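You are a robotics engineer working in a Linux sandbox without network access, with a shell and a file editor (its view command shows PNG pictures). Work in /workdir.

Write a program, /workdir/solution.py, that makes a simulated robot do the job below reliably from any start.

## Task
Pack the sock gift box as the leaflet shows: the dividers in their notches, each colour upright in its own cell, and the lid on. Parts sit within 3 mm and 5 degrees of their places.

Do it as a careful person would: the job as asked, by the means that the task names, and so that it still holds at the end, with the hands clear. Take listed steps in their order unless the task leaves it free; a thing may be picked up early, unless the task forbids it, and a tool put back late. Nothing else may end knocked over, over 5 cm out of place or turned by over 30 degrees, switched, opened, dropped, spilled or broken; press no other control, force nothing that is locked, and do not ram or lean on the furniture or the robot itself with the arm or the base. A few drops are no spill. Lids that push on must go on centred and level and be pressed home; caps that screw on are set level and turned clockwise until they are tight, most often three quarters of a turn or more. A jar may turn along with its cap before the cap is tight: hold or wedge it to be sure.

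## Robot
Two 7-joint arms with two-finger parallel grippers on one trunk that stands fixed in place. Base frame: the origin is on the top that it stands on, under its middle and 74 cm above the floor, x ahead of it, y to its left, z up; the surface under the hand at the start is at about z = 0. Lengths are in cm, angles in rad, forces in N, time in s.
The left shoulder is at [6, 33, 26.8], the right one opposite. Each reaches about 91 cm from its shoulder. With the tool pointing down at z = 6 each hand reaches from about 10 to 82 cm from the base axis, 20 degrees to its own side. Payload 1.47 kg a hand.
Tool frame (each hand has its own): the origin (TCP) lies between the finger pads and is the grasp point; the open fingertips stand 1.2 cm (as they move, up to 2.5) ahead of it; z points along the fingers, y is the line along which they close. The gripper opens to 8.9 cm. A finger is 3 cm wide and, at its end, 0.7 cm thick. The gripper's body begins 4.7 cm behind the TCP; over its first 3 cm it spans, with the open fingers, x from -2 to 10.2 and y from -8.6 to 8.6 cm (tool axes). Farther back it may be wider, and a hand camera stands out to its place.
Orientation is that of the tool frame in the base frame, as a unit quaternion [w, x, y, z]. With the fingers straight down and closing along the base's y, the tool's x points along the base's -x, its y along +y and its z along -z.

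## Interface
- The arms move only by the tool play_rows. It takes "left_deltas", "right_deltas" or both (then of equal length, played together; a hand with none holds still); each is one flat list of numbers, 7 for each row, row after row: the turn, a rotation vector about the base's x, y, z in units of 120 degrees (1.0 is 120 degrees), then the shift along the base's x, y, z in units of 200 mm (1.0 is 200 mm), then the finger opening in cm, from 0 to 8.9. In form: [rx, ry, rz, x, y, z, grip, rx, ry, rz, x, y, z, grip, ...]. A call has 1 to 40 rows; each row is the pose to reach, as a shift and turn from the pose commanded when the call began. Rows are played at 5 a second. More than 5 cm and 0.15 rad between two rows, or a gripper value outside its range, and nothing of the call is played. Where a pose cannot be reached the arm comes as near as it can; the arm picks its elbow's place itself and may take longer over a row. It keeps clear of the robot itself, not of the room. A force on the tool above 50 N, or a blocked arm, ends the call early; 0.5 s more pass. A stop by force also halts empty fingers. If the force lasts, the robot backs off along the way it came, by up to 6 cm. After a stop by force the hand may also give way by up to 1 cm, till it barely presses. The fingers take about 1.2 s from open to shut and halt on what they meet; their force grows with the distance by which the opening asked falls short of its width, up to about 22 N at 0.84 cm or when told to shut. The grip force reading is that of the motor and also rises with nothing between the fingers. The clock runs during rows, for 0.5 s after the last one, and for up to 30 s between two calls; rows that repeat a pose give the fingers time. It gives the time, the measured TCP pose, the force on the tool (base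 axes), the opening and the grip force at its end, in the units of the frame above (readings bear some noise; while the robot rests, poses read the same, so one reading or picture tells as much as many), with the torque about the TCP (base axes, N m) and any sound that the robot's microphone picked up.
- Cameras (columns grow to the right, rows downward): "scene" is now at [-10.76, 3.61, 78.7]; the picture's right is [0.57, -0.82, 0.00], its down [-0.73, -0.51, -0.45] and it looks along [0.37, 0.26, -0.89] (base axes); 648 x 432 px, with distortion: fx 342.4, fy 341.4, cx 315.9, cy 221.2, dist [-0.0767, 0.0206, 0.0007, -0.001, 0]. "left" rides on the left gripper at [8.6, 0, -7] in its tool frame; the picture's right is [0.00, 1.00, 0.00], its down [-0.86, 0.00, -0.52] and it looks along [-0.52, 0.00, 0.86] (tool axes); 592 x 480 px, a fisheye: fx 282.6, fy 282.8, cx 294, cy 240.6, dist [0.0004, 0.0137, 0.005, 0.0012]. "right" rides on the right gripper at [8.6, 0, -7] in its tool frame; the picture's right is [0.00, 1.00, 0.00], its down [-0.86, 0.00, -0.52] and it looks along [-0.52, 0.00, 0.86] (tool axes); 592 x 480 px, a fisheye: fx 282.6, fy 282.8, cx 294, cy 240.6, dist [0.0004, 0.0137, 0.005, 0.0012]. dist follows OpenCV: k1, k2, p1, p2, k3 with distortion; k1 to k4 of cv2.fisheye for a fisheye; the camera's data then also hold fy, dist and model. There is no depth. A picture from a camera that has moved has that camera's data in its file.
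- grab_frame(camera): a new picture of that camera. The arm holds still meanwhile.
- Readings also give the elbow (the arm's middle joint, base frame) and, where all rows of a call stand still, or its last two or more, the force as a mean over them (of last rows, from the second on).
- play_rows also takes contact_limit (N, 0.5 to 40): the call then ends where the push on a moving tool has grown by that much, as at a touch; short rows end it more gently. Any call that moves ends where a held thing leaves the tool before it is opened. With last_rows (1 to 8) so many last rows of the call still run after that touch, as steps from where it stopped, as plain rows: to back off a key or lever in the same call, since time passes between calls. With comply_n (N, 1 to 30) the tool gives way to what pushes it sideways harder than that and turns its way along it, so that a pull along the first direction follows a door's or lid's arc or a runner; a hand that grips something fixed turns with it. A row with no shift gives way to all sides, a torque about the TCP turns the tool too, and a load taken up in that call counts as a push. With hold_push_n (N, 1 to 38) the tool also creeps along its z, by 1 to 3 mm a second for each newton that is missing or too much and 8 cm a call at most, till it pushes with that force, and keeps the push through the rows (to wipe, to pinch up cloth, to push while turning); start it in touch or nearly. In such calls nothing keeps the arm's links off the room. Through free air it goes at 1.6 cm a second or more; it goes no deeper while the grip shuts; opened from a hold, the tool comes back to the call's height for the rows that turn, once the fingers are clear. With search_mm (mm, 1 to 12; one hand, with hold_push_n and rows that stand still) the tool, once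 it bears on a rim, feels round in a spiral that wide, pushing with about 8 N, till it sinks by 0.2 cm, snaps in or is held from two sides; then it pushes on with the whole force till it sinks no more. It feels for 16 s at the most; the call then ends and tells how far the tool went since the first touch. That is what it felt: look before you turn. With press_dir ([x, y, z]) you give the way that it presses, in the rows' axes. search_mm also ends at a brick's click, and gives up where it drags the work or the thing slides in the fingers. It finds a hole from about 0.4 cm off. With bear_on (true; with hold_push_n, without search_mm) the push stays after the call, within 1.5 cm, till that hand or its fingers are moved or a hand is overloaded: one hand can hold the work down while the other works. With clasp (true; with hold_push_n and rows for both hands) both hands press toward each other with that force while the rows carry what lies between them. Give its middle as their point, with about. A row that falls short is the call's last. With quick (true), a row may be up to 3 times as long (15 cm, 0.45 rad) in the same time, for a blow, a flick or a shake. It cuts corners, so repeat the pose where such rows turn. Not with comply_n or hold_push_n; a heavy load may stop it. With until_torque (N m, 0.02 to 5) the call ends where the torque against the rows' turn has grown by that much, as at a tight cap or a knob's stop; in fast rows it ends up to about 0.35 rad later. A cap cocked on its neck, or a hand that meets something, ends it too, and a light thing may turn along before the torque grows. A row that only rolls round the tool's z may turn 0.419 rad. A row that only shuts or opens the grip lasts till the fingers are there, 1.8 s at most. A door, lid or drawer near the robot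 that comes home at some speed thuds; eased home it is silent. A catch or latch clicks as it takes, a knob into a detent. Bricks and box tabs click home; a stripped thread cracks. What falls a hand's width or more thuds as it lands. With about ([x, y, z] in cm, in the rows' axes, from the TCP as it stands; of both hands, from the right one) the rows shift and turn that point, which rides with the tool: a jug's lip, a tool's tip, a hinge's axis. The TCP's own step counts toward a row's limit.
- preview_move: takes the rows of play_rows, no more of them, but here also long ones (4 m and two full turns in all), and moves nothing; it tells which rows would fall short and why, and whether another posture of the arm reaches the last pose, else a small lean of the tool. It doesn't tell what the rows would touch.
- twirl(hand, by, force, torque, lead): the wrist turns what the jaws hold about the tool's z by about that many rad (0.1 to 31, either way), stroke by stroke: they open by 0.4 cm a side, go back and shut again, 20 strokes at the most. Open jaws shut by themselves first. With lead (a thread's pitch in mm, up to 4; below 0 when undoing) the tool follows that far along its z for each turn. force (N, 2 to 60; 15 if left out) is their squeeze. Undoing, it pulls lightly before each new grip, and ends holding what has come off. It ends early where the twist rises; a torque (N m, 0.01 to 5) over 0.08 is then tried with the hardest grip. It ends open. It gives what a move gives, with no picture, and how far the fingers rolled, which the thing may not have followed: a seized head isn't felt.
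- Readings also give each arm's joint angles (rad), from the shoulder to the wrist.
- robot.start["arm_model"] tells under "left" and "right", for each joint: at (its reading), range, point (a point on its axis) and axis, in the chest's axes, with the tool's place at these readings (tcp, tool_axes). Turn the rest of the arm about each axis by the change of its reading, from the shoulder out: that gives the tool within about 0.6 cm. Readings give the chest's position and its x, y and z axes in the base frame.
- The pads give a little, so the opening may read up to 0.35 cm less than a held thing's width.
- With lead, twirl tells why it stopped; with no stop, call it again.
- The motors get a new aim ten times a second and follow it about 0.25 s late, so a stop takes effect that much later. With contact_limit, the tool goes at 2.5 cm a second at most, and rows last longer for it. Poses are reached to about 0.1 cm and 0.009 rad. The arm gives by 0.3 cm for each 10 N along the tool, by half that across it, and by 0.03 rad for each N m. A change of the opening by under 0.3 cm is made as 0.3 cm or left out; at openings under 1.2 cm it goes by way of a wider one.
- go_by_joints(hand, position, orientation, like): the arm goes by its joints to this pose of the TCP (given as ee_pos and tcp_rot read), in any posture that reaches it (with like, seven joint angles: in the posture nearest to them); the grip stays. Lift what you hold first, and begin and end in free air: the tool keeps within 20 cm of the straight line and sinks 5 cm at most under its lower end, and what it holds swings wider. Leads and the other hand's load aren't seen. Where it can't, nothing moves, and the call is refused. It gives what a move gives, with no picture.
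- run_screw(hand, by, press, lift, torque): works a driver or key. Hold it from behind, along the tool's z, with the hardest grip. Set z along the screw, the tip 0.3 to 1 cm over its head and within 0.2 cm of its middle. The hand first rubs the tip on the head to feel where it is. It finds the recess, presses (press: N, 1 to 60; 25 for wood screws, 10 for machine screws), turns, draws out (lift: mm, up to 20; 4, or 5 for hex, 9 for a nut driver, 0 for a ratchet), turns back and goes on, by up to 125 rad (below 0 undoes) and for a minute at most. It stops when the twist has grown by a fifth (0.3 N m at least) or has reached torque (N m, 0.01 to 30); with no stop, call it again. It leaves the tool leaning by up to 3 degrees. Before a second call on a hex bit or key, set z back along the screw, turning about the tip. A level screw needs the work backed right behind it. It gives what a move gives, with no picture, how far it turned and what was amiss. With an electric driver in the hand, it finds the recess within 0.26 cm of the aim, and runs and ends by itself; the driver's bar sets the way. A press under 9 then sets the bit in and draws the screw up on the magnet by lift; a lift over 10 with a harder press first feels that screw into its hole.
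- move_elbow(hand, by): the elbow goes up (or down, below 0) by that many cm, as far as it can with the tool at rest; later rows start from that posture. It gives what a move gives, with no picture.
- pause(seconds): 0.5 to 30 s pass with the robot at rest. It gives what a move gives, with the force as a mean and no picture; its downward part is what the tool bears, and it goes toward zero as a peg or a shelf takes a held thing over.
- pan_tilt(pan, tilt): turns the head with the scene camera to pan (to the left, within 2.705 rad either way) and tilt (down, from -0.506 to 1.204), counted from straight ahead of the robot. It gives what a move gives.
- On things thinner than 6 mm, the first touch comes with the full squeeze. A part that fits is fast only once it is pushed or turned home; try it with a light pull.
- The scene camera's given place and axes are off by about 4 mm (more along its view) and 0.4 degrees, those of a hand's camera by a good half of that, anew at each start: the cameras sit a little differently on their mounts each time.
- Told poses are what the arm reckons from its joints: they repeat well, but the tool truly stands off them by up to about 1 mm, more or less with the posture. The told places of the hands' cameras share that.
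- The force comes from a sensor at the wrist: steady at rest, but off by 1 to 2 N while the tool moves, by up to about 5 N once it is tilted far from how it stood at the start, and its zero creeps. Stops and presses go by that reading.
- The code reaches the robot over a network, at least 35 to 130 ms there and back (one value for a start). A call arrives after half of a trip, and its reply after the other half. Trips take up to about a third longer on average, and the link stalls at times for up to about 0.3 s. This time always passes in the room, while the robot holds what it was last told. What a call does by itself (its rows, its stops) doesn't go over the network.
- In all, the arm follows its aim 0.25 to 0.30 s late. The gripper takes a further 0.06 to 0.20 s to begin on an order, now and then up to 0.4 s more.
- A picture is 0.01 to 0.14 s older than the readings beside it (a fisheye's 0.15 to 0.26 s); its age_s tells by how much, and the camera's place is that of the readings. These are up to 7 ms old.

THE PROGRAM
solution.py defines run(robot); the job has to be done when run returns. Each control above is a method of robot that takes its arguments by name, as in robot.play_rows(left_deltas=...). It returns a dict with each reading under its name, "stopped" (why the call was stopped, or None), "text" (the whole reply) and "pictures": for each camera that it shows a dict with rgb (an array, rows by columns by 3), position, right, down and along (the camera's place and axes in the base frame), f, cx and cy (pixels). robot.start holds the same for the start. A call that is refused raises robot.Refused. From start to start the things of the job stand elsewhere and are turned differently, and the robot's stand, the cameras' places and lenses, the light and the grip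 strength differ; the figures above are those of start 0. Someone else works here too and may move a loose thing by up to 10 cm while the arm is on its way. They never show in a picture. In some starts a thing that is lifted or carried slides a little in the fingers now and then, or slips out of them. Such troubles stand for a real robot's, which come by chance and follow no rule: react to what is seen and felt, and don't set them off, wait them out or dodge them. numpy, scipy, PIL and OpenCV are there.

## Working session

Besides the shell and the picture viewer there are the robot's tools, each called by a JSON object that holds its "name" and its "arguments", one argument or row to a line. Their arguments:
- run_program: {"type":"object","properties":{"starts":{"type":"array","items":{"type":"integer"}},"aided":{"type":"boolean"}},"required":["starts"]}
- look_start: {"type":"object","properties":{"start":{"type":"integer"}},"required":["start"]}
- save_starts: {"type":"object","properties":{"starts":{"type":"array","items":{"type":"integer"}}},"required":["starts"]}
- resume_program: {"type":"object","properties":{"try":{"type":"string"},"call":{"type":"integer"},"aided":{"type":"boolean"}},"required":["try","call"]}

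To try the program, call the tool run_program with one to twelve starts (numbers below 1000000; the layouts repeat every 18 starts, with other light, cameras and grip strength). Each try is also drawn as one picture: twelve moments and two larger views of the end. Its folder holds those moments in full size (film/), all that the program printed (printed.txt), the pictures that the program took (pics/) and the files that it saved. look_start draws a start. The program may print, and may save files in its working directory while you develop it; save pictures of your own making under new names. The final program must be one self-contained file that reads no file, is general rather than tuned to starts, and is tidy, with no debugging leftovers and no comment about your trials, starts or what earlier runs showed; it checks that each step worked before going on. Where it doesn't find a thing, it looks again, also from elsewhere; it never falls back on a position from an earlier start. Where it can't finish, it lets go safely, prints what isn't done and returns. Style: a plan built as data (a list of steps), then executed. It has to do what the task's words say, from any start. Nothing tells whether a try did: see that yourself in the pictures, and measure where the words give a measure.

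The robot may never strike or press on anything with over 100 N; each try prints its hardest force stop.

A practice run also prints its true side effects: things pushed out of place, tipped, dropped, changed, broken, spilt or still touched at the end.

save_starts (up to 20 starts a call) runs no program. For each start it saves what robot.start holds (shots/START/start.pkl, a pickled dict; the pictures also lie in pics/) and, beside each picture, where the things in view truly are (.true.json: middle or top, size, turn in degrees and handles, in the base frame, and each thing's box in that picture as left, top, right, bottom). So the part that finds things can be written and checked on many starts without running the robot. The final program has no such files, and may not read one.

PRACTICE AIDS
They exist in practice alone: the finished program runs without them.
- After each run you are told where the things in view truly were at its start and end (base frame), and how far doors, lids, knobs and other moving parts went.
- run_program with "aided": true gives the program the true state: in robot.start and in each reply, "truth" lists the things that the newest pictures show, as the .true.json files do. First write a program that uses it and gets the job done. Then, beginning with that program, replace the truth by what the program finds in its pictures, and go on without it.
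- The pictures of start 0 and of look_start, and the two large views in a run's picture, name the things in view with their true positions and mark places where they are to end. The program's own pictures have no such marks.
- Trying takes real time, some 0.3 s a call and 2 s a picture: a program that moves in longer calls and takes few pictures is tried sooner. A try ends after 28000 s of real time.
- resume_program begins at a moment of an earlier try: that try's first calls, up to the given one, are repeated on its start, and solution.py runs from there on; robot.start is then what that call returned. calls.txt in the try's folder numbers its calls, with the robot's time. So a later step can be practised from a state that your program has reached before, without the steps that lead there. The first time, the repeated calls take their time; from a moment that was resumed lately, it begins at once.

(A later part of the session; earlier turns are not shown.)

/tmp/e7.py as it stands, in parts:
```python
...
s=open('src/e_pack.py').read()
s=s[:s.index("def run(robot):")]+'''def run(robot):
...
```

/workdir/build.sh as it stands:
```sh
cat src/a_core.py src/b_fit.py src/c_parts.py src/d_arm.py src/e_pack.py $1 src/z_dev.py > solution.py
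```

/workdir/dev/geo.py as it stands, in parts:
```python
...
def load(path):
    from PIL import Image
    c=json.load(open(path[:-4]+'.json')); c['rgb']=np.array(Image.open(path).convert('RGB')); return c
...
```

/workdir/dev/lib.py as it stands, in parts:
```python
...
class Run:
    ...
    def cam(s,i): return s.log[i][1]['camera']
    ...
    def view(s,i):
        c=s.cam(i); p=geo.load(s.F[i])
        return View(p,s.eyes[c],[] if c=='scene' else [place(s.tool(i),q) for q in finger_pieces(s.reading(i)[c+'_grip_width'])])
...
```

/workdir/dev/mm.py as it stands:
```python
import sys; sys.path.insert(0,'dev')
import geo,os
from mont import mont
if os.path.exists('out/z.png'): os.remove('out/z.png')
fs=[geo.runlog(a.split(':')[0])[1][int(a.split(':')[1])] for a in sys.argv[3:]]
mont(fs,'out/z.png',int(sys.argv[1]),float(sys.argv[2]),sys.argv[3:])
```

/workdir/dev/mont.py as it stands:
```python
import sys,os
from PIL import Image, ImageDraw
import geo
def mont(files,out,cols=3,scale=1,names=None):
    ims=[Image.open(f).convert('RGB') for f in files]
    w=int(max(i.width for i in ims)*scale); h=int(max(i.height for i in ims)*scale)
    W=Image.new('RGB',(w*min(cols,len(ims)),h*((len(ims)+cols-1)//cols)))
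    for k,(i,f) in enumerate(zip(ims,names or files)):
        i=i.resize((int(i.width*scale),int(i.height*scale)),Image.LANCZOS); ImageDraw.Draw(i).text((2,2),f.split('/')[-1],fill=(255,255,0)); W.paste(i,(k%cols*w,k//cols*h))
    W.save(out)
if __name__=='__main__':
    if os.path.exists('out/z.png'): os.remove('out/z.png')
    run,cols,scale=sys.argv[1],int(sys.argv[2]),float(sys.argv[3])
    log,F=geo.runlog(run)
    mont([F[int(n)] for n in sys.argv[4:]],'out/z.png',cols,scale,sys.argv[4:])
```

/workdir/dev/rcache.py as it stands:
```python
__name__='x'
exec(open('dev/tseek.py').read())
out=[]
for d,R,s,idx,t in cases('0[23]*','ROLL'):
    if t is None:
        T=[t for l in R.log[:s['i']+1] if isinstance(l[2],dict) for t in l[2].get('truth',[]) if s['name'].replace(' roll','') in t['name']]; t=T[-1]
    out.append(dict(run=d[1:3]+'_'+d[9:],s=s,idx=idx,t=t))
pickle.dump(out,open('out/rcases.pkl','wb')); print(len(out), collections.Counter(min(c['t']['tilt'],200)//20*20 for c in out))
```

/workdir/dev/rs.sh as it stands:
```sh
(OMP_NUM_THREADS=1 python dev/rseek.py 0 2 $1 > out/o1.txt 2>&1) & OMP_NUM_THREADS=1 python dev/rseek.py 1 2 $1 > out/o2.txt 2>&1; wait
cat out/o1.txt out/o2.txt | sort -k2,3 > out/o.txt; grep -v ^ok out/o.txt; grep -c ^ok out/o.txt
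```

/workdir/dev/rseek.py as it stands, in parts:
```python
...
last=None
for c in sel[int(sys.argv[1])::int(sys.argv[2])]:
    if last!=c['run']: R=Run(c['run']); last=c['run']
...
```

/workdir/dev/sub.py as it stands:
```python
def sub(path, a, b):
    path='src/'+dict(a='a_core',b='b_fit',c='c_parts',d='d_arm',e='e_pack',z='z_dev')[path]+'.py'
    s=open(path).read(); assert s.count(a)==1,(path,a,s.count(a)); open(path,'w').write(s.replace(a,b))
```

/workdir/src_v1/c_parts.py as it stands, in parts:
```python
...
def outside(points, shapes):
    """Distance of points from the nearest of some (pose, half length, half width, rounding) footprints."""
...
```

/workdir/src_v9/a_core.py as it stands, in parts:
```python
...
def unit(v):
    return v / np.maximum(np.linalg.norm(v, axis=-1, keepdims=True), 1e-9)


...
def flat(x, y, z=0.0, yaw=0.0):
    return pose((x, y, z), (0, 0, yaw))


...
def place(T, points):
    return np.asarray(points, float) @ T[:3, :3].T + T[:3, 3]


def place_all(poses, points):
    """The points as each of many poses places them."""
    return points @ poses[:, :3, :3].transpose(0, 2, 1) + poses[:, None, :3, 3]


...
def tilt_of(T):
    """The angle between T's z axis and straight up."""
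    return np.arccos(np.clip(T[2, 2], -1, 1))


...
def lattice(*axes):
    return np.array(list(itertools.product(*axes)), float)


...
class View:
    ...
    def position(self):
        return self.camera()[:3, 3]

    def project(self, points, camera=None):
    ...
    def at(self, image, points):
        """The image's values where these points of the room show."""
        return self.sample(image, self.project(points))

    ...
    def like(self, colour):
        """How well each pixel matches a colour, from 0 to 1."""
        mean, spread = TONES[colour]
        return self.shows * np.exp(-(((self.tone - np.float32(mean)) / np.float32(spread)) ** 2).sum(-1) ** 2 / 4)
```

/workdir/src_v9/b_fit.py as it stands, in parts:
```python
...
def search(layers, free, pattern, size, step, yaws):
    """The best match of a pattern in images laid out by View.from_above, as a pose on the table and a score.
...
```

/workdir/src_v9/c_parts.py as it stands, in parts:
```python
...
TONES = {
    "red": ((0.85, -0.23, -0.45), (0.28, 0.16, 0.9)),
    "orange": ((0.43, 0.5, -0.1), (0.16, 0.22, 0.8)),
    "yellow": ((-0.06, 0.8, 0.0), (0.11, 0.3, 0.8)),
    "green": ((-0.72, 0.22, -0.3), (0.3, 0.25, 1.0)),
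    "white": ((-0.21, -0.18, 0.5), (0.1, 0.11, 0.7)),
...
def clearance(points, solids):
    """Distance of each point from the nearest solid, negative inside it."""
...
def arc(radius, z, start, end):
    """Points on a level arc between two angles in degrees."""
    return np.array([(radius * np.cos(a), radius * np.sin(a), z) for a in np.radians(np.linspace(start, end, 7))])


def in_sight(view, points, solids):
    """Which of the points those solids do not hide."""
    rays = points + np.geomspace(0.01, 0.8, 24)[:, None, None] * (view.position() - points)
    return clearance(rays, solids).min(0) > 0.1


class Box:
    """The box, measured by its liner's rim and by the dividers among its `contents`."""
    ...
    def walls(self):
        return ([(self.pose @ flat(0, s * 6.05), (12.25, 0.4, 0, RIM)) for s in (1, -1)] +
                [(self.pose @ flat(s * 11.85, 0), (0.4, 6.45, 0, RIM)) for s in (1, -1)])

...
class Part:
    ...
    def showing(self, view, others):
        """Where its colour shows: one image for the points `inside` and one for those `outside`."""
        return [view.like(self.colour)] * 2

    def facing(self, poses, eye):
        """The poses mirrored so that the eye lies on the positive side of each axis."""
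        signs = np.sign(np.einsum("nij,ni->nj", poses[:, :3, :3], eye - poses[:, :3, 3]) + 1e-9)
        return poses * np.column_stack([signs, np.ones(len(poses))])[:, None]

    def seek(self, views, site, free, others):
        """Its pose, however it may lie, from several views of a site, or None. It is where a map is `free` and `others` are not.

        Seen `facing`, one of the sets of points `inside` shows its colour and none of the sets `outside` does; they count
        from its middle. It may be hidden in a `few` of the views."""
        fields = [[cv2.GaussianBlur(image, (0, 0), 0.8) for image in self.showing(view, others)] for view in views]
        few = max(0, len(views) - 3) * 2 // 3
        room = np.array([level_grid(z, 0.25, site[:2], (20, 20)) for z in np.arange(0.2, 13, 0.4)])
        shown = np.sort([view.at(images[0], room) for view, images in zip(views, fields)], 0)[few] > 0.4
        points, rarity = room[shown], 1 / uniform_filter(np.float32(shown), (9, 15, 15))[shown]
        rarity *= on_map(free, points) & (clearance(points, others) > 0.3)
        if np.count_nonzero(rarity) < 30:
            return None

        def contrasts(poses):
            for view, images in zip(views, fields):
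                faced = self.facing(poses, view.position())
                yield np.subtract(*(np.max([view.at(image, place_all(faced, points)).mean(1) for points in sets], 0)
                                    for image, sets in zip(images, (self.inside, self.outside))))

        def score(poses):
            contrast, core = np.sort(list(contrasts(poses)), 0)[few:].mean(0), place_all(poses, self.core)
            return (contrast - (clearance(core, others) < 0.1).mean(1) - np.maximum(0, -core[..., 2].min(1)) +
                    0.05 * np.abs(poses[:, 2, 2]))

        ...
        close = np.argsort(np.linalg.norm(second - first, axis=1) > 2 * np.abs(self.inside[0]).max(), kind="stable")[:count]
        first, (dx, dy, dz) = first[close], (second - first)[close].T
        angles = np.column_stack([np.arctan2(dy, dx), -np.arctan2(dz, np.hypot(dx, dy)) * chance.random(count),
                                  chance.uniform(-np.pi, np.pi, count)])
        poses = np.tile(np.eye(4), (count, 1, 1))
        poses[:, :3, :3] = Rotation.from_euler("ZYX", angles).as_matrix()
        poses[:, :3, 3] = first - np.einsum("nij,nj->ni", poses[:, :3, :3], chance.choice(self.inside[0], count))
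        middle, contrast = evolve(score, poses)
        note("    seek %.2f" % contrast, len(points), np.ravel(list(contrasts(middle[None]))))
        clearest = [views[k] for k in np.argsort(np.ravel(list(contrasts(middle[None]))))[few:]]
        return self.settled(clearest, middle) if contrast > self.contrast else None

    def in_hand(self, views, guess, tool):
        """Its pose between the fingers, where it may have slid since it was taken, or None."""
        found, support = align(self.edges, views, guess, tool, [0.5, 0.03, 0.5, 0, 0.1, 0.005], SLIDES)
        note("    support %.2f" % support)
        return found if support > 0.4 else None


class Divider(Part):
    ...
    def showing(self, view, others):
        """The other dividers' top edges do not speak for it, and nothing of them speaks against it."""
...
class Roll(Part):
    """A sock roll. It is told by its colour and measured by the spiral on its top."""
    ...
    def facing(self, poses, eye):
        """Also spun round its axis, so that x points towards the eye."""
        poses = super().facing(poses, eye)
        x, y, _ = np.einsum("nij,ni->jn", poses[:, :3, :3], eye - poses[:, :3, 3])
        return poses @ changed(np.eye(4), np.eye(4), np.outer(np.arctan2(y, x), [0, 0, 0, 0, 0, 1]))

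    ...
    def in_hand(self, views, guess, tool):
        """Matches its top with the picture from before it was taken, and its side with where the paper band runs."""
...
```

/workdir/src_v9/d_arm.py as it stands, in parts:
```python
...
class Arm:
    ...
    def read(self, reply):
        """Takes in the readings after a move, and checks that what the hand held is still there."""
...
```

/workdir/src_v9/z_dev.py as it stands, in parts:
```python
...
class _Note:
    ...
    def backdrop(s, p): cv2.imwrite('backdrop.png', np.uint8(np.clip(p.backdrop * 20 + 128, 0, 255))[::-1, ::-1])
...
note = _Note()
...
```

```bash
cd /workdir; python dev/mm.py 3 0.75 37_76:192 37_76:195 37_76:201 37_76:205 37_76:212 37_76:215
```

```text
(no output)
```

View /workdir/out/z.png

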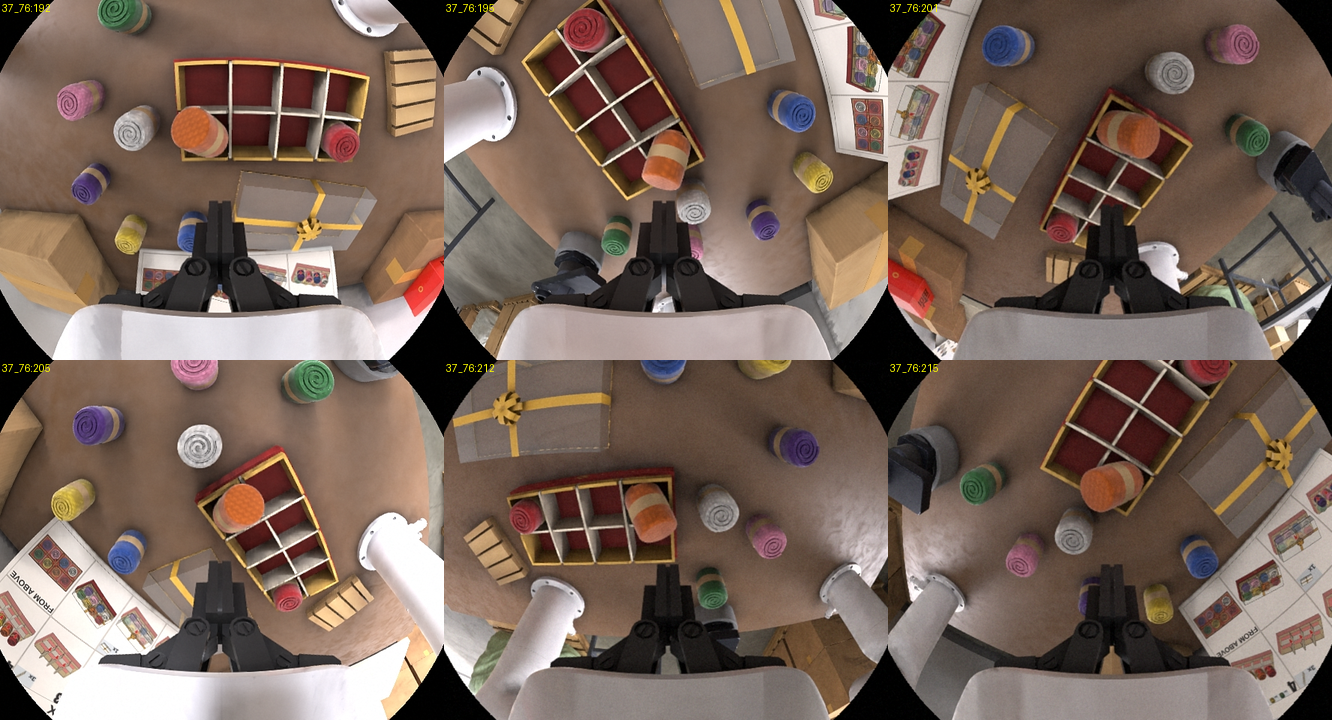

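```bash
cd /workdir; cat dev/lib.py dev/tseek.py | head -90; python dev/rcache.py; cat > dev/vfield.py <<'E'
exec(open('dev/lib.py').read())
import pickle
if len(sys.argv)>2: exec(open(sys.argv[2]).read())
C=pickle.load(open('out/rcases.pkl','rb')); rows=[]
for key in sys.argv[1].split(','):
    run,i=key.split(':'); c=[c for c in C if c['run']==run and c['s']['i']==int(i)][0]; R=Run(run); s,t=c['s'],c['t']
    part=Roll(s['name'].split()[0],np.eye(4)); a=[];b=[]
    for i in c['idx'][:6]:
        v=R.view(i); u=v.project(np.array([t['centre']]))[0]; f=part.showing(v,s['others'])[0]
        crop=lambda im: cv2.resize(cv2.getRectSubPix(np.float32(im),(130,130),tuple(map(float,u))),(200,200))
        a.append(crop(v.lens['rgb'])); b.append(crop(np.dstack([f]*3)*255))
    while len(a)<6: a.append(a[0]*0); b.append(a[0]*0)
    rows+=[np.hstack(a),np.hstack(b)]
cv2.imwrite('out/z.png',np.vstack(rows)[...,::-1])
E
python dev/vfield.py 37_76:215,37_74:201,37_72:199
```

```text
import sys; sys.path.insert(0,'dev')
import geo,os,time,collections
exec(open(os.environ.get('SOL','solution.py')).read())
np.set_printoptions(precision=3,suppress=True,linewidth=220)
class Run:
    def __init__(s,n):
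        s.log,s.F=geo.runlog(n); s.eyes={c:Eye() for c in('left','right','scene')}; s.dir=geo.rundir(n)
        if os.path.exists(s.dir+'/eyes.pkl'):
            for c,(m,t) in geo.pickle.load(open(s.dir+'/eyes.pkl','rb')).items(): s.eyes[c].mount,s.eyes[c].table=m,t
        else:
            for c in s.eyes: View(geo.load(s.dir+f'/pics/000_{c}.png'),s.eyes[c])
    def reading(s,i):
        while not(isinstance(s.log[i][2],dict) and 'left_ee_pos' in s.log[i][2]): i-=1
        return s.log[i][2]
    def cam(s,i): return s.log[i][1]['camera']
    def tool(s,i,h=None):
        h=h or s.cam(i); r=s.reading(i); return pose(r[h+'_ee_pos'],Rotation.from_quat(r[h+'_tcp_rot'],scalar_first=True).as_rotvec())
    def view(s,i):
        c=s.cam(i); p=geo.load(s.F[i])
        return View(p,s.eyes[c],[] if c=='scene' else [place(s.tool(i),q) for q in finger_pieces(s.reading(i)[c+'_grip_width'])])
    def truth(s,i,name): return [t for t in s.log[i][2].get('truth',[]) if name==t['name'] or name+' sock roll'==t['name']]
def fr(t,z=None): return flat(*t['centre'][:2],t['foot_top_z'][0] if z is None else z,np.radians(t['yaw']))
def draw(v,pts_cols,box=None,k=3,gamma=.8):
    x0,y0,x1,y1=box or (0,0,*v.rgb.shape[1::-1])
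    im=cv2.resize((255*(v.lens['rgb'][y0:y1,x0:x1]/255.)**gamma).astype(np.uint8),None,fx=k,fy=k,interpolation=cv2.INTER_CUBIC)
    for P,c in pts_cols:
        if P.shape[-1]==3: P=v.project(P)
        for p in P.reshape(-1,2): cv2.circle(im,tuple(int(a) for a in np.round((p-[x0,y0]+.5)*k-.5)),1,c,-1)
    return im
# replay recorded 3D seeks:  tseek.py PATTERN [name filter]
exec(open('dev/lib.py').read())
import glob,pickle
def mk(name):
    return Divider(name,np.eye(4),23.5 if 'long' in name else 11.9) if 'divider' in name else Lid(name,np.eye(4)) if name=='lid' else Roll(name.split()[0],np.eye(4))
def cases(pat,flt=''):
    for f in sorted(glob.glob(f'runs/{pat}/seeks.pkl')):
        d=os.path.dirname(f); R=None; seen=set(); prev=0
        for s in pickle.load(open(f,'rb')):
            lo,prev=prev,s['i']
            if (flt not in s['name']) if flt!='ROLL' else s['name'].split()[0] not in COLOURS: continue
            R=R or Run(d[6:8]+'_'+d.split('start')[1])
            ok=lambda i: R.cam(i)!='scene' and abs(R.tool(i)[2,3]-21)<.3 and R.reading(i)[R.cam(i)+'_grip_width']<.1
            idx=[i for i in sorted(R.F) if i<=s['i'] and ok(i)][-s['n']:] if 'n' in s else [i for i in sorted(R.F) if lo<i<=s['i'] and ok(i) and i>s['i']-25][-3:]
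            T={tuple(t['centre']):t for i in idx for t in R.log[i][2].get('truth',[]) if s['name'].replace(' roll','') in t['name']}
            oth=s['others']
            T=[t for t in T.values() if 'divider' not in t['name'] or clearance(np.array([t['centre']]),oth[3:])[0]>.15]
            t=min(T,key=lambda t:np.linalg.norm(np.subtract(t['centre'],s['site'])[:2])) if T else None
            key=(s['name'],tuple(np.round(t['centre'])) if t else None,tuple(np.round(np.array(s['site'][:2])/8)),len(idx))
            if key in seen or len(idx)<2: continue
            seen.add(key); yield d[5:],R,s,idx,t
def fmt(d,s,idx,t,P,part):
    pass
if __name__=='__main__':
    for d,R,s,idx,t in cases(*sys.argv[1:]):
        part=mk(s['name']); note.r=type('L',(),dict(_log=[0]))(); note.lines=[]
        bd=(cv2.imread(R.dir+'/backdrop.png',0)[::-1,::-1].astype(float)-128)/20
        B=Box(); B.pose=s['box']; t0=time.time(); P=part.seek([R.view(i) for i in idx],s['site'],bd>2,s['others'])
        c=None if P is None else place(P,[0,0,dict(Divider=1.9,Roll=3.1,Lid=3.2)[type(part).__name__]])
        L=[l.split() for l in note.lines]
        print(d[1:3]+d[9:],s['i'],s['name'][:5],len(idx),' '.join(l[2] for l in L),'d%.0f'%np.linalg.norm(np.subtract(t['centre'],s['site'])[:2]) if t else '','T',t and (t['centre'][2],t['tilt']),None if P is None else (np.round(c-(t['centre'] if t else 0),1).tolist(),round(np.degrees(tilt_of(P)))),flush=True)
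169 Counter({0: 80, 80: 50, 40: 17, 180: 11, 20: 7, 140: 2, 120: 2})[ WARN:0@1.726] global loadsave.cpp:1063 imwrite_ Unsupported depth image for selected encoder is fallbacked to CV_8U.
```

View /workdir/out/z.png

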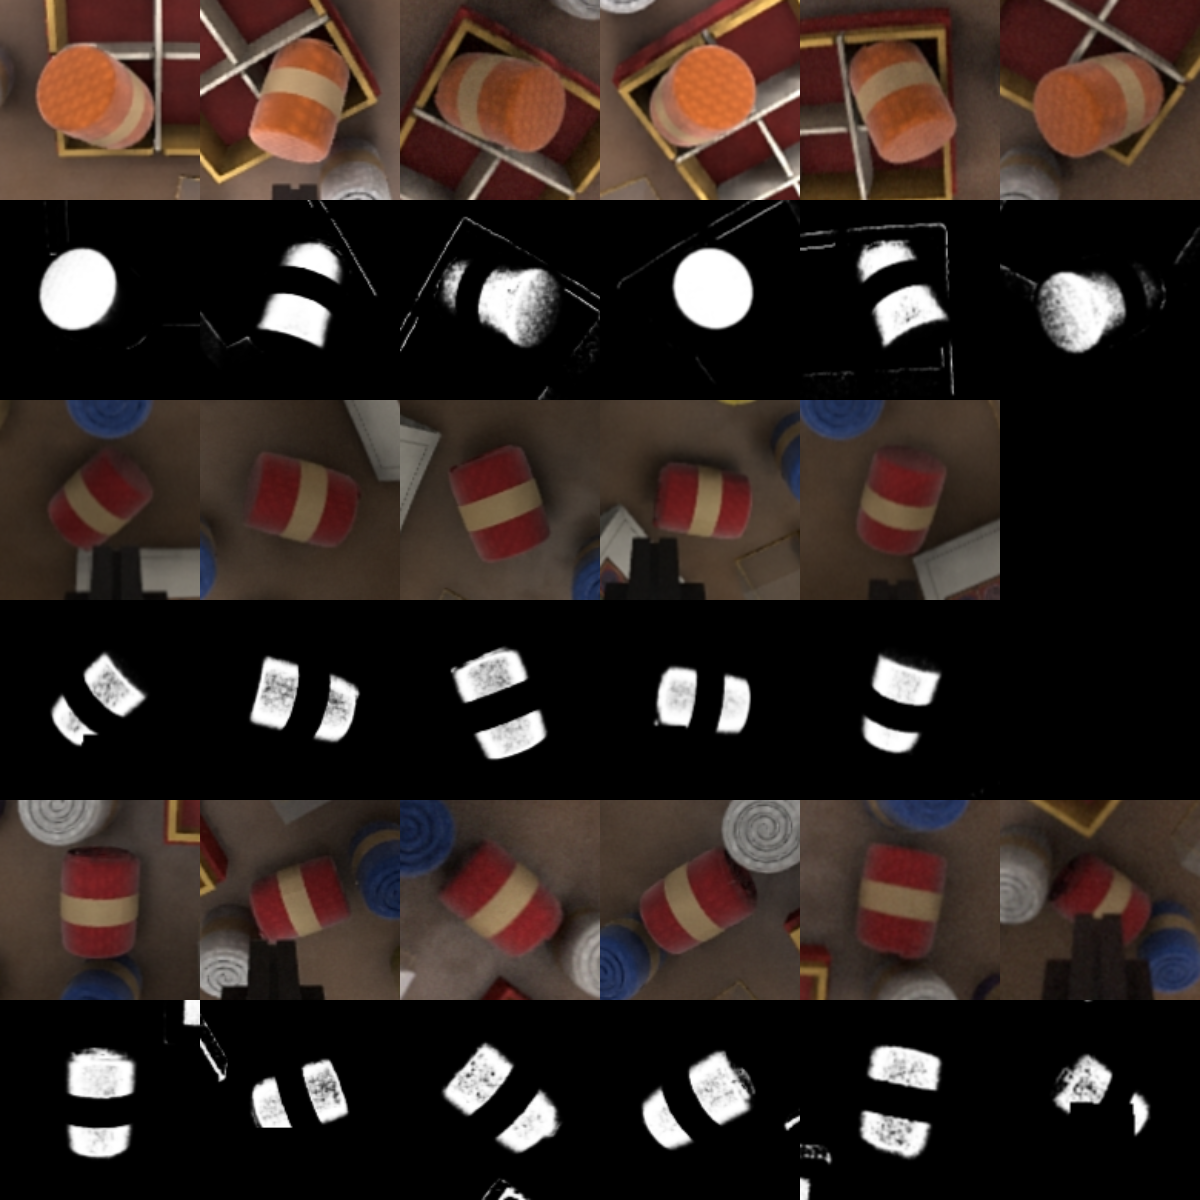

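```bash
cd /workdir; sh build.sh; cat > dev/tpaper.py <<'E'
exec(open('dev/lib.py').read())
import pickle
C=pickle.load(open('out/rcases.pkl','rb')); last=None; out=[]
for c in C:
    t=c['t']
    if t['tilt']!=90 or t['centre'][2]>2.5 : continue
    if last==c['run']: continue
    R=Run(c['run']); last=c['run']
    for i in c['idx'][:3]:
        v=R.view(i); p=np.array([t['centre']],float); p=p+2.5*unit(v.position()-p)*0+2.4*Z
        if v.at(v.shows,p)[0]<1 or np.linalg.norm((v.position()-p)[0,:2])>14: continue
        out.append(v.at(v.tone,p)[0])
out=np.array(out); print(len(out)); print(np.percentile(out,[2,10,50,90,98],axis=0))
E
python dev/tpaper.py; sh dev/rs.sh | tail -1; awk '{print $1}' out/o.txt | sort | uniq -c; grep -v "T 3.1 0\|T 3.5 0" out/o.txt | awk '{print $1}' | sort | uniq -c
```

```text
13
[[-0.093  0.056  0.188]
 [-0.088  0.071  0.247]
 [-0.057  0.101  0.351]
 [-0.04   0.123  0.612]
 [-0.034  0.125  0.677]]
42
     71 BAD
     42 ok
     48 BAD
     41 ok
```

```bash
cd /workdir; cat dev/sub.py; python - <<'E'
exec(open('dev/sub.py').read())
sub('c','''    def seek(self, views, site, free, others):
        """Its pose, however it may lie, from several views of a site, or None. It is where a map is `free` and `others` are not.

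        Seen `facing`, one of the sets of points `inside` shows its colour and none of the sets `outside` does; they count
        from its middle. It may be hidden in a `few` of the views."""
''','''    def contrast_in(self, view, images, poses):
        """How well a view bears out each pose of its middle: seen `facing`, one of the sets of points `inside`
        shows its colour and none of the sets `outside` does."""
        faced = self.facing(poses, view.position())
        return np.subtract(*(np.max([view.at(image, place_all(faced, points)).mean(1) for points in sets], 0)
                             for image, sets in zip(images, (self.inside, self.outside))))

    def seek(self, views, site, free, others):
        """Its pose, however it may lie, from several views of a site, or None. It is where a map is `free` and `others` are not.
        It may be hidden in a `few` of the views."""
''')
sub('c','''        def contrasts(poses):
            for view, images in zip(views, fields):
                faced = self.facing(poses, view.position())
                yield np.subtract(*(np.max([view.at(image, place_all(faced, points)).mean(1) for points in sets], 0)
                                    for image, sets in zip(images, (self.inside, self.outside))))

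        def score(poses):
            contrast, core = np.sort(list(contrasts(poses)), 0)[few:].mean(0), place_all(poses, self.core)
''','''        def contrasts(poses):
            return np.array([self.contrast_in(view, images, poses) for view, images in zip(views, fields)])

        def score(poses):
            contrast, core = np.sort(contrasts(poses), 0)[few:].mean(0), place_all(poses, self.core)
''')
sub('c','np.ravel(list(contrasts(middle[None]))))\n        clearest = [views[k] for k in np.argsort(np.ravel(list(contrasts(middle[None]))))[few:]]','contrasts(middle[None])[:, 0])\n        clearest = [views[k] for k in np.argsort(contrasts(middle[None])[:, 0])[few:]]')
E
sh build.sh; cat > out/v1.py <<'E'
TONES["paper"]=((-0.06,0.11,0.35),(0.08,0.08,0.5))
def _showing(self,view,others): return view.like(self.colour), view.like("paper")
Roll.showing=_showing
CLOTH=np.vstack([arc(2.35,z,-55,55) for z in (2.5,1.3,-1.4,-2.5)]); END=np.vstack([arc(1.9,3.1,0,309),arc(1.9,3.1,26,335),arc(0.9,3.1,0,309)])
BAND=np.vstack([arc(2.5,z,-45,45) for z in (-0.55,0.45)])
PW=float(os.environ.get('PW',0.3)); G=float(os.environ.get('G',0.35)); OW=float(os.environ.get('OW',1))
def _c(self,view,images,poses):
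    faced=self.facing(poses,view.position()); colour,paper=images
    s=(unit(view.position()-poses[:,:3,3])*faced[:,:3,2]).sum(1); c=np.sqrt(1-s*s)
    at=lambda im,p: view.at(im,place_all(faced,p)).mean(1)
    we,ws=np.maximum(s-G,0),1.5*np.maximum(c-G,0)
    side=at(colour,CLOTH)*(1-PW)+PW*at(paper,BAND)-0.5*at(colour,BAND)
    return (we*at(colour,END)+ws*side)/(we+ws)-OW*at(colour,self.outside[0])
Roll.contrast_in=_c
E
sh dev/rs.sh out/v1.py | grep -v "T 3.1 0\|T 3.5 0" 
```

```text
def sub(path, a, b):
    path='src/'+dict(a='a_core',b='b_fit',c='c_parts',d='d_arm',e='e_pack',z='z_dev')[path]+'.py'
    s=open(path).read(); assert s.count(a)==1,(path,a,s.count(a)); open(path,'w').write(s.replace(a,b))
BAD 23_22 362 blue 3 0.88 T 5.6 37 ([0.2, 1.2, -1.7], 4) 1.8s
BAD 23_23 365 white 3 0.72 T 3.1 180 ([0.2, -1.2, 0.6], 45) 1.5s
BAD 23_23 407 white 3 1.05 T 3.1 180 ([-0.1, -0.0, -0.7], 2) 1.7s
BAD 33_63 649 green 3 0.96 T 5.9 44 ([0.2, 1.2, -2.0], 4) 1.6s
BAD 33_63 663 green 6 1.02 T 5.9 44 ([0.1, 1.4, -1.7], 4) 3.1s
BAD 33_66 391 white 3 0.98 T 3.1 180 ([0.6, -0.0, -1.0], 12) 1.8s
BAD 33_66 407 white 6 1.01 T 3.1 180 ([-0.1, 0.0, -0.9], 2) 3.2s
BAD 33_66 501 white 5 0.95 T 3.1 180 ([-0.2, -0.1, -0.7], 4) 2.7s
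BAD 33_66 535 white 3 1.01 T 3.1 180 ([-0.2, 0.0, -0.7], 4) 1.8s
BAD 33_66 549 white 6 1.02 T 3.1 180 ([-0.3, 0.1, -0.8], 4) 3.2s
BAD 33_67 217 red 3 0.60 T 5.6 49 ([-0.2, 0.2, 0.0], 36) 1.5s
BAD 33_67 229 red 6 0.73 T 5.6 49 ([-1.0, 1.5, -2.4], 9) 3.2s
BAD 33_71 209 orange 3 0.69 T 5.4 58 ([1.3, -1.3, -2.8], 19) 1.8s
BAD 33_71 224 orange 6 0.73 T 5.4 58 ([1.7, -0.9, -1.8], 16) 3.0s
BAD 35_63 242 red 6 0.69 T 2.4 90 ([-15.8, 12.9, -0.6], 26) 3.3s
BAD 35_67 339 blue 3 0.90 T 3.7 34 ([2.0, -0.1, -0.9], 25) 1.6s
BAD 35_67 353 blue 6 1.03 T 3.7 34 ([1.2, -0.1, -1.7], 7) 2.9s
BAD 35_67 383 blue 3 1.02 T 3.7 28 ([1.2, 0.0, -1.6], 9) 1.7s
BAD 35_67 397 blue 6 1.03 T 3.7 28 ([0.7, 0.2, -1.2], 4) 2.7s
BAD 35_71 335 yellow 3 0.86 T 3.7 34 ([2.1, -0.7, -1.1], 25) 1.7s
BAD 35_71 349 yellow 6 0.96 T 3.7 34 ([1.1, -0.7, -1.2], 14) 3.3s
BAD 35_71 630 blue 3 0.67 T 6.7 90 ([1.9, 0.1, -3.1], 18) 1.9s
BAD 37_72 199 red 6 0.67 T 2.4 90 ([-13.0, 14.7, -0.8], 36) 3.3s
BAD 37_74 366 red 2 0.54 T 2.4 90 ([-0.7, 2.0, -0.8], 39) 1.4s
BAD 37_74 404 red 2 0.60 T 2.4 90 ([0.1, 1.0, -1.0], 47) 1.3s
BAD 37_74 442 red 2 0.54 T 2.4 90 ([0.7, 1.4, -1.0], 45) 1.4s
BAD 37_74 481 red 2 0.50 T 2.4 90 ([1.0, 1.3, -1.1], 51) 1.3s
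BAD 37_76 201 orange 3 0.69 T 5.2 140 ([-1.3, -1.7, -1.8], 16) 1.8s
BAD 37_76 215 orange 6 0.83 T 5.2 140 ([-1.0, -0.5, -2.0], 6) 3.5s
BAD 37_76 323 orange 3 0.71 T 5.2 137 ([-1.1, -0.8, -2.6], 4) 1.8s
BAD 37_76 337 orange 6 0.82 T 5.2 137 ([-1.1, -0.8, -2.2], 3) 3.1s
BAD 37_78 306 white 3 1.00 T 5.4 48 ([-0.3, 1.6, -1.6], 8) 1.9s
BAD 37_78 321 white 6 1.02 T 5.4 48 ([-0.1, 1.7, -1.5], 11) 3.7s
BAD 37_78 408 blue 3 0.94 T 5.4 48 ([-1.3, -1.3, -1.7], 19) 1.8s
BAD 37_78 421 blue 6 1.02 T 5.4 48 ([-1.2, -0.5, -2.0], 5) 3.4s
BAD 37_79 215 orange 6 0.94 T 7.5 0 ([0.7, 0.3, -1.0], 11) 3.3s
BAD 37_79 245 orange 3 0.69 T 6.5 42 ([-0.5, -1.8, -1.7], 11) 1.8s
BAD 37_79 259 orange 6 0.83 T 6.5 42 ([-0.0, -1.4, -1.6], 2) 3.4s
BAD 37_79 292 orange 3 0.69 T 6.2 44 ([-0.4, -1.6, -2.0], 8) 1.9s
BAD 37_79 306 orange 6 0.82 T 6.2 44 ([0.0, -1.3, -2.2], 1) 3.5s
52
```

```bash
cd /workdir; cat > out/v2.py <<'E'
WALLS=True
E_=lambda k,d: float(os.environ.get(k,d))
def _showing(self,view,others): return [view.like(self.colour)]*2
Roll.showing=_showing
CLOTH=np.vstack([arc(2.35,z,-62,62) for z in (2.7,2.0,1.3,-1.4,-2.05,-2.7)]); END=np.vstack([arc(2.0,3.1,0,309),arc(2.0,3.1,26,335),arc(1.1,3.1,0,309)])
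BAND=np.vstack([arc(2.5,z,-50,50) for z in (-0.55,0.45)])
TAU=E_('TAU',0.35); OW=E_('OW',0.5); BW=E_('BW',0.5); PH=E_('PH',0.3); G=E_('G',0.5)
def _c(self,view,images,poses):
    faced=self.facing(poses,view.position()); colour=images[0]
    d=view.position()-poses[:,:3,3]; s=(unit(d)*faced[:,:3,2]).sum(1); c=np.sqrt(np.maximum(1-s*s,0))
    at=lambda p: view.at(colour,place_all(faced,p)).mean(1)
    tau=lambda nv: TAU*np.clip(nv/G-1+0.3,0,1) if G else TAU
    near=lambda T: (20/np.linalg.norm(view.position()-T,axis=1))**0
    top=np.maximum((unit(d-3.1*faced[:,:3,2])*faced[:,:3,2]).sum(1),0)
    return (top*(at(END)-tau(top))+c*(1.15*(at(CLOTH)-tau(c))-BW*at(BAND)))/(1-TAU)-OW*at(self.outside[0])
Roll.contrast_in=_c
import inspect,textwrap
src=open('src/c_parts.py').read(); a=src.index('    def seek(self, views, site, free'); b=src.index('    def in_hand(self, views, guess, tool):\n        """Its pose between')
body=textwrap.dedent(src[a:b]).replace('(clearance(core, others) < 0.1).mean(1) - np.maximum(0, -core[..., 2].min(1))','PH*np.maximum(0,2.2-clearance(place_all(poses,lattice([0],[0],(-0.8,0.8))),others).min(1)) - PH*np.maximum(0,3.1*np.abs(poses[:,2,2])+2.2*np.sqrt(np.maximum(0,1-poses[:,2,2]**2))-poses[:,2,3])').replace('0.05 * np.abs(poses[:, 2, 2])','0')
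exec(body); Roll.seek=seek
E
sh dev/rs.sh out/v2.py | grep -v "T 3.1 0\|T 3.5 0" 
```

```text
BAD 20_21 624 white 3 0.71 T 2.4 90 ([21.3, 9.1, 0.0], 90) 1.8s
BAD 20_23 422 white 3 0.78 T 5.2 50 ([18.1, -2.2, -2.1], 70) 1.9s
BAD 23_22 195 orange 3 0.39 T 5.4 49 None 1.8s
BAD 23_23 365 white 3 0.73 T 3.1 180 ([17.1, 25.3, 0.1], 80) 1.9s
BAD 33_63 663 green 6 1.08 T 5.9 44 ([0.3, -0.1, -0.7], 37) 3.4s
BAD 33_66 391 white 3 0.82 T 3.1 180 ([-1.4, -0.1, 0.7], 32) 1.9s
BAD 33_66 407 white 6 0.89 T 3.1 180 ([17.8, -0.5, 0.6], 47) 3.2s
BAD 33_66 501 white 5 0.87 T 3.1 180 ([18.6, -7.7, -0.2], 76) 2.9s
BAD 33_66 535 white 3 1.06 T 3.1 180 ([-0.9, 0.0, 0.7], 27) 2.0s
BAD 33_66 549 white 6 1.06 T 3.1 180 ([-0.9, -0.0, 0.7], 27) 3.3s
BAD 33_67 217 red 3 0.50 T 5.6 49 ([-0.3, -0.8, 0.6], 51) 1.7s
BAD 33_67 534 white 6 0.85 T 2.4 90 ([22.5, 13.9, 0.0], 90) 3.3s
BAD 33_71 209 orange 3 0.44 T 5.4 58 ([0.3, 0.2, -0.2], 45) 1.9s
BAD 33_71 224 orange 6 0.50 T 5.4 58 ([0.3, 0.3, -0.3], 45) 3.3s
BAD 35_63 242 red 6 0.38 T 2.4 90 None 3.5s
BAD 35_67 383 blue 3 0.85 T 3.7 28 ([0.3, -0.0, -0.5], 9) 1.7s
BAD 35_67 397 blue 6 0.92 T 3.7 28 ([0.7, 0.1, -0.6], 0) 3.1s
BAD 35_71 335 yellow 3 0.71 T 3.7 34 ([0.2, -0.1, 0.2], 20) 1.7s
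BAD 35_71 349 yellow 6 0.82 T 3.7 34 ([-0.2, -0.6, 0.1], 35) 3.4s
BAD 37_72 199 red 6 0.43 T 2.4 90 ([-6.8, 7.5, 0.9], 7) 3.1s
BAD 37_72 228 red 3 0.47 T 2.4 90 ([-6.4, 13.8, 1.4], 43) 1.7s
BAD 37_74 366 red 2 0.31 T 2.4 90 None 1.2s
BAD 37_74 404 red 2 0.27 T 2.4 90 None 1.3s
BAD 37_74 442 red 2 0.30 T 2.4 90 None 1.1s
BAD 37_74 481 red 2 0.23 T 2.4 90 None 1.2s
BAD 37_76 215 orange 6 0.57 T 5.2 140 ([0.5, -0.1, -0.8], 37) 2.7s
BAD 37_76 323 orange 3 0.41 T 5.2 137 ([0.4, -0.8, -0.2], 38) 1.5s
BAD 37_76 337 orange 6 0.52 T 5.2 137 ([0.9, -0.6, -1.0], 40) 2.8s
BAD 37_77 321 orange 3 0.40 T 2.4 90 None 1.7s
BAD 37_78 421 blue 6 1.01 T 5.4 48 ([0.1, -0.1, -0.8], 36) 2.8s
BAD 37_79 215 orange 6 0.72 T 7.5 0 ([-0.8, -0.9, -0.3], 26) 2.5s
BAD 37_79 245 orange 3 0.32 T 6.5 42 None 1.6s
BAD 37_79 259 orange 6 0.48 T 6.5 42 ([-2.3, -0.5, -2.5], 42) 2.6s
BAD 37_79 292 orange 3 0.37 T 6.2 44 None 1.4s
BAD 37_79 306 orange 6 0.48 T 6.2 44 ([-1.9, -0.5, -1.7], 37) 2.6s
63
```

```bash
cd /workdir; cat > dev/tside.py <<'E'
exec(open('dev/lib.py').read())
import glob
D=collections.defaultdict(list)
for st in range(72,84):
    R=Run(f'36_{st}')
    for i in sorted(R.F)[:14]:
        if R.cam(i)=='scene': continue
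        v=R.view(i); T=[t for t in R.log[i][2].get('truth',[]) if 'roll' in t['name']]
        S=[(flat(*t['centre'][:2]),(0,0,2.6,6.4)) for t in T]
        for k,t in enumerate(T):
            c=np.array(t['centre'],float); d=v.position()-c
            if np.linalg.norm(d)>30: continue
            b=np.degrees(np.arctan2(d[1],d[0])); P=np.vstack([arc(2.4,z,b-60,b+60) for z in (2.4,1.6,-1.6)]+[arc(1.5,3.1,0,309)]); N=unit(P*[1,1,0]); N[-7:]=Z; P=P+c
            ok=(v.at(v.shows,P)>.99)&in_sight(v,P,S[:k]+S[k+1:]+[(note_box:=flat(0,0),(0,0,0,0))])
            nv=(unit(v.position()-P)*N).sum(1); tone=v.at(v.tone,P); L=v.at(v.like(t['name'].split()[0]),P)
            for o,n,to,l in zip(ok,nv,tone,L):
                if o and n>0.2: D[t['name'].split()[0],min(int(n*5),4)].append([*to,l])
for k in sorted(D): a=np.array(D[k]); print(k,len(a),np.round(np.percentile(a,[15,50,85],axis=0).T,2).tolist())
E
python dev/tside.py
```

```text
('blue', 1) 38 [[-0.29, -0.24, -0.18], [-0.49, -0.42, -0.33], [-0.5, -0.23, 0.04], [0.06, 0.3, 0.53]]
('blue', 2) 68 [[-0.44, -0.37, -0.31], [-0.68, -0.6, -0.54], [-0.62, -0.29, 0.04], [0.71, 0.89, 0.99]]
('blue', 3) 58 [[-0.58, -0.48, -0.42], [-0.79, -0.72, -0.66], [-0.81, -0.61, -0.35], [0.94, 0.98, 1.0]]
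('blue', 4) 5 [[-0.67, -0.6, -0.56], [-0.86, -0.8, -0.77], [-0.72, -0.57, -0.5], [0.86, 0.99, 1.0]]
('green', 1) 207 [[-0.4, -0.31, -0.19], [-0.02, 0.03, 0.09], [-0.74, -0.37, -0.09], [0.02, 0.18, 0.52]]
('green', 2) 352 [[-0.58, -0.52, -0.42], [0.07, 0.14, 0.22], [-0.85, -0.39, 0.07], [0.51, 0.85, 0.97]]
('green', 3) 269 [[-0.72, -0.65, -0.56], [0.19, 0.31, 0.38], [-1.11, -0.68, -0.29], [0.68, 0.94, 0.99]]
('green', 4) 31 [[-0.79, -0.75, -0.71], [0.23, 0.34, 0.38], [-0.72, -0.56, -0.27], [0.89, 0.97, 1.0]]
('pink', 1) 17 [[0.08, 0.13, 0.19], [-0.33, -0.26, -0.19], [-0.45, -0.12, 0.17], [0.1, 0.47, 0.93]]
('pink', 2) 33 [[0.13, 0.21, 0.29], [-0.36, -0.33, -0.28], [-0.4, 0.03, 0.46], [0.59, 0.94, 0.99]]
('pink', 3) 29 [[0.26, 0.3, 0.35], [-0.38, -0.36, -0.33], [-0.6, -0.02, 0.12], [0.38, 0.97, 0.99]]
('pink', 4) 2 [[0.34, 0.35, 0.36], [-0.35, -0.33, -0.32], [-0.06, -0.05, -0.03], [0.88, 0.89, 0.89]]
('purple', 1) 9 [[-0.05, -0.04, -0.01], [-0.45, -0.41, -0.33], [-0.78, -0.53, -0.29], [0.04, 0.13, 0.25]]
('purple', 2) 14 [[-0.01, 0.07, 0.1], [-0.78, -0.71, -0.58], [-0.85, -0.61, -0.51], [0.7, 0.93, 0.99]]
('purple', 3) 13 [[0.18, 0.23, 0.34], [-1.05, -0.94, -0.83], [-1.17, -0.98, -0.86], [0.35, 0.84, 0.92]]
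('purple', 4) 1 [[0.39, 0.39, 0.39], [-1.17, -1.17, -1.17], [-1.19, -1.19, -1.19], [0.05, 0.05, 0.05]]
('white', 1) 204 [[-0.18, -0.14, -0.08], [-0.17, -0.14, -0.1], [-0.44, 0.04, 0.32], [0.04, 0.69, 0.98]]
('white', 2) 361 [[-0.21, -0.15, -0.1], [-0.18, -0.15, -0.11], [-0.37, 0.13, 0.51], [0.09, 0.85, 1.0]]
('white', 3) 304 [[-0.21, -0.15, -0.09], [-0.18, -0.15, -0.11], [-0.44, 0.09, 0.4], [0.03, 0.79, 1.0]]
('white', 4) 12 [[-0.16, -0.14, -0.12], [-0.16, -0.14, -0.12], [-0.02, 0.11, 0.25], [0.57, 0.79, 0.93]]
```

```bash
cd /workdir; python - <<'E'
s=open('out/v2.py').read()
s=s.replace('''def _showing(self,view,others): return [view.like(self.colour)]*2''','''TONES["paper"]=((-0.06,0.11,0.35),(0.08,0.08,0.5))
def like(v,colour,k):
    mean,spread=np.float32(TONES[colour])*np.float32([k,k,1]); return v.shows*np.exp(-(((v.tone-mean)/spread)**2).sum(-1)**2/4)
def _showing(self,view,others): return np.maximum(like(view,self.colour,1),like(view,self.colour,E_('K',0.68))),view.like("paper")
PW=E_('PW',0.3)''')
s=s.replace('-BW*at(BAND))','-BW*at(BAND)+PW*(view.at(images[1],place_all(faced,BAND)).mean(1)-0.3))')
open('out/v3.py','w').write(s)
E
sed -i 's/^for c in sel\[/sel=[c for c in sel if c["t"]["tilt"] not in (0,180)]\nfor c in sel[/' dev/rseek.py
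for e in "OW=1" "OW=1 PW=0.6" "OW=1 G=0.3 TAU=0.45"; do echo "== $e"; env $e sh dev/rs.sh out/v3.py | cut -c5-; done
```

```text
== OW=1
35_63 242 red 6 0.31 T 2.4 90 None 2.9s
35_71 335 yellow 3 0.98 T 3.7 34 ([0.2, -0.1, 0.4], 21) 1.6s
37_74 481 red 2 0.40 T 2.4 90 None 1.3s
37_79 245 orange 3 0.58 T 6.5 42 ([0.1, 0.1, 0.7], 40) 1.7s
37_79 259 orange 6 0.69 T 6.5 42 ([-0.3, 0.2, 0.5], 41) 3.4s

== OW=1 PW=0.6
37_74 481 red 2 0.37 T 2.4 90 None 1.0s

== OW=1 G=0.3 TAU=0.45
35_67 397 blue 6 1.02 T 3.7 28 ([0.6, 0.1, -0.5], 1) 3.3s
37_74 366 red 2 0.29 T 2.4 90 None 1.2s
37_74 404 red 2 0.33 T 2.4 90 None 1.3s
37_74 442 red 2 0.25 T 2.4 90 None 1.4s
37_74 481 red 2 0.16 T 2.4 90 None 1.2s
37_76 215 orange 6 0.53 T 5.2 140 ([0.0, -0.3, -0.8], 27) 3.3s
37_76 323 orange 3 0.39 T 5.2 137 None 1.7s
37_76 337 orange 6 0.43 T 5.2 137 ([-0.0, -0.2, -0.4], 31) 3.3s
37_79 245 orange 3 0.27 T 6.5 42 None 2.0s
37_79 259 orange 6 0.41 T 6.5 42 ([-0.3, 0.2, 0.6], 42) 3.5s
37_79 292 orange 3 0.29 T 6.2 44 None 2.1s
37_79 306 orange 6 0.44 T 6.2 44 ([-0.4, -0.2, -1.4], 26) 3.5s
```

```bash
cd /workdir; OW=1 PW=0.6 sh dev/rs.sh out/v3.py >/dev/null; wc -l out/o.txt; awk '{print $6}' out/o.txt | sort -n | tr '\n' ' '; echo; python - <<'E'
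import re,numpy as np
E=[]
for l in open('out/o.txt'):
    m=re.search(r'T (\S+) (\d+) \(\[(.*)\], (\d+)\)',l)
    if m: t=int(m[2]); E.append([*eval(m[3]),int(m[4])-min(t,180-t)])
E=np.array(E); print(np.percentile(E,[0,10,50,90,100],axis=0))
E
cat > dev/rfalse.py <<'E'
# false alarms: blank the sought roll's own neighbourhood out of the free map
exec(open('dev/lib.py').read())
import pickle
if len(sys.argv)>3: exec(open(sys.argv[3]).read())
C=pickle.load(open('out/rcases.pkl','rb')); last=None; k=0
for c in C[int(sys.argv[1])::6]:
    R=Run(c['run']); s=c['s']; V=[R.view(i) for i in c['idx']]
    T={t['name']:t for l in R.log[:s['i']+1] if isinstance(l[2],dict) for t in l[2].get('truth',[])}
    for colour in ('white','red',('orange','yellow','pink')[k%3]):
        k+=1; t=T[colour+' sock roll']
        bd=(cv2.imread(R.dir+'/backdrop.png',0)[::-1,::-1].astype(float)-128)/20
        B=Box(); B.pose=s['box']; note.r=type('L',(),dict(_log=[0]))(); note.lines=[]
        part=Roll(colour,np.eye(4)); oth=s['others']+B.walls()+[(flat(*t['centre'][:2]),(0,0,5,12))]
        P=part.seek(V,s['site'],bd>2,oth)
        if note.lines and float(note.lines[0].split()[2])>.3: print(c['run'],s['i'],colour,len(V),note.lines[0].split()[2],None if P is None else (place(P,[0,0,3.1]).round(1),round(np.degrees(tilt_of(P)))),flush=True)
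E
export OMP_NUM_THREADS=1 OW=1 PW=0.6; python dev/rfalse.py 0 2 out/v3.py > out/f1.txt 2>&1 & python dev/rfalse.py 3 2 out/v3.py; wait; cat out/f1.txt
```

```text
76 out/o.txt
0.37 0.47 0.59 0.69 0.71 0.74 0.82 0.85 0.85 0.87 0.91 0.94 0.95 0.95 0.95 0.97 1.00 1.01 1.01 1.05 1.05 1.12 1.15 1.17 1.19 1.20 1.22 1.23 1.23 1.23 1.24 1.25 1.26 1.26 1.27 1.29 1.30 1.31 1.37 1.38 1.39 1.39 1.40 1.41 1.42 1.43 1.43 1.46 1.46 1.50 1.52 1.52 1.53 1.53 1.55 1.55 1.57 1.57 1.57 1.60 1.60 1.60 1.61 1.61 1.61 1.62 1.63 1.65 1.67 1.70 1.71 1.72 1.72 1.74 1.74 1.75 
[[ -0.3  -0.3  -0.4 -11. ]
 [ -0.2  -0.2  -0.2  -6. ]
 [  0.    0.    0.    0. ]
 [  0.1   0.2   0.1   0. ]
 [  0.2   0.4   0.6   1. ]]
20_21 538 white 3 0.33 None
20_23 540 white 3 0.37 None
23_22 267 white 3 0.45 (array([43.9, 22.3,  7.3]), 32)
23_23 365 white 3 0.38 None
33_62 347 white 3 0.31 None
33_63 663 white 6 0.37 None
33_63 663 red 6 0.33 None
33_66 407 white 6 0.51 (array([49.8, 30.4,  5.9]), 52)
33_67 520 white 3 0.35 None
35_69 251 white 3 0.33 None
35_71 377 white 3 0.69 (array([53.9, 15.5,  3. ]), 73)
35_71 630 white 3 0.40 (array([48.5, 12.2,  7.5]), 53)
37_72 186 white 3 0.42 (array([37.8, 23.6,  7.4]), 11)
37_74 404 white 2 0.90 (array([51. , 22.4,  4.2]), 29)
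37_76 201 white 3 0.56 (array([45. , 19.7,  7.1]), 73)
37_79 292 white 3 0.55 (array([43.6, 13. ,  7.3]), 32)
20_20 264 white 3 0.31 None
23_23 469 white 3 0.48 (array([52.2, 19.2,  3.8]), 32)
33_62 227 white 3 0.48 (array([52.4,  8.1,  3.8]), 30)
33_63 314 white 3 0.54 (array([44.4, 16.9,  7.3]), 38)
33_65 379 white 3 0.66 (array([36.8, 34.5,  6.8]), 76)
33_66 549 white 6 0.57 (array([51.7, 15.7,  3.5]), 60)
33_67 568 white 6 0.53 (array([51.5, 11.2,  3.8]), 45)
33_70 197 white 3 0.35 None
35_63 242 white 6 0.53 (array([44.7, 15.4,  7.3]), 30)
35_67 383 white 3 0.38 None
35_71 516 white 6 0.51 (array([46.8, 17.1,  8.5]), 49)
36_77 454 white 3 0.38 None
37_72 242 white 6 0.59 (array([49.8, 21.5,  3.8]), 26)
37_73 449 white 5 0.48 (array([52.3, 20.8,  3.2]), 67)
37_76 337 white 6 0.55 (array([44.7, 18.4,  6.9]), 76)
37_78 187 white 3 0.47 (array([39.3, 16.8,  7.7]), 54)
37_79 215 white 6 0.57 (array([54.1, 19.1,  3.6]), 84)
37_79 497 white 3 0.44 (array([36.4, 25.6,  7.7]), 36)
```

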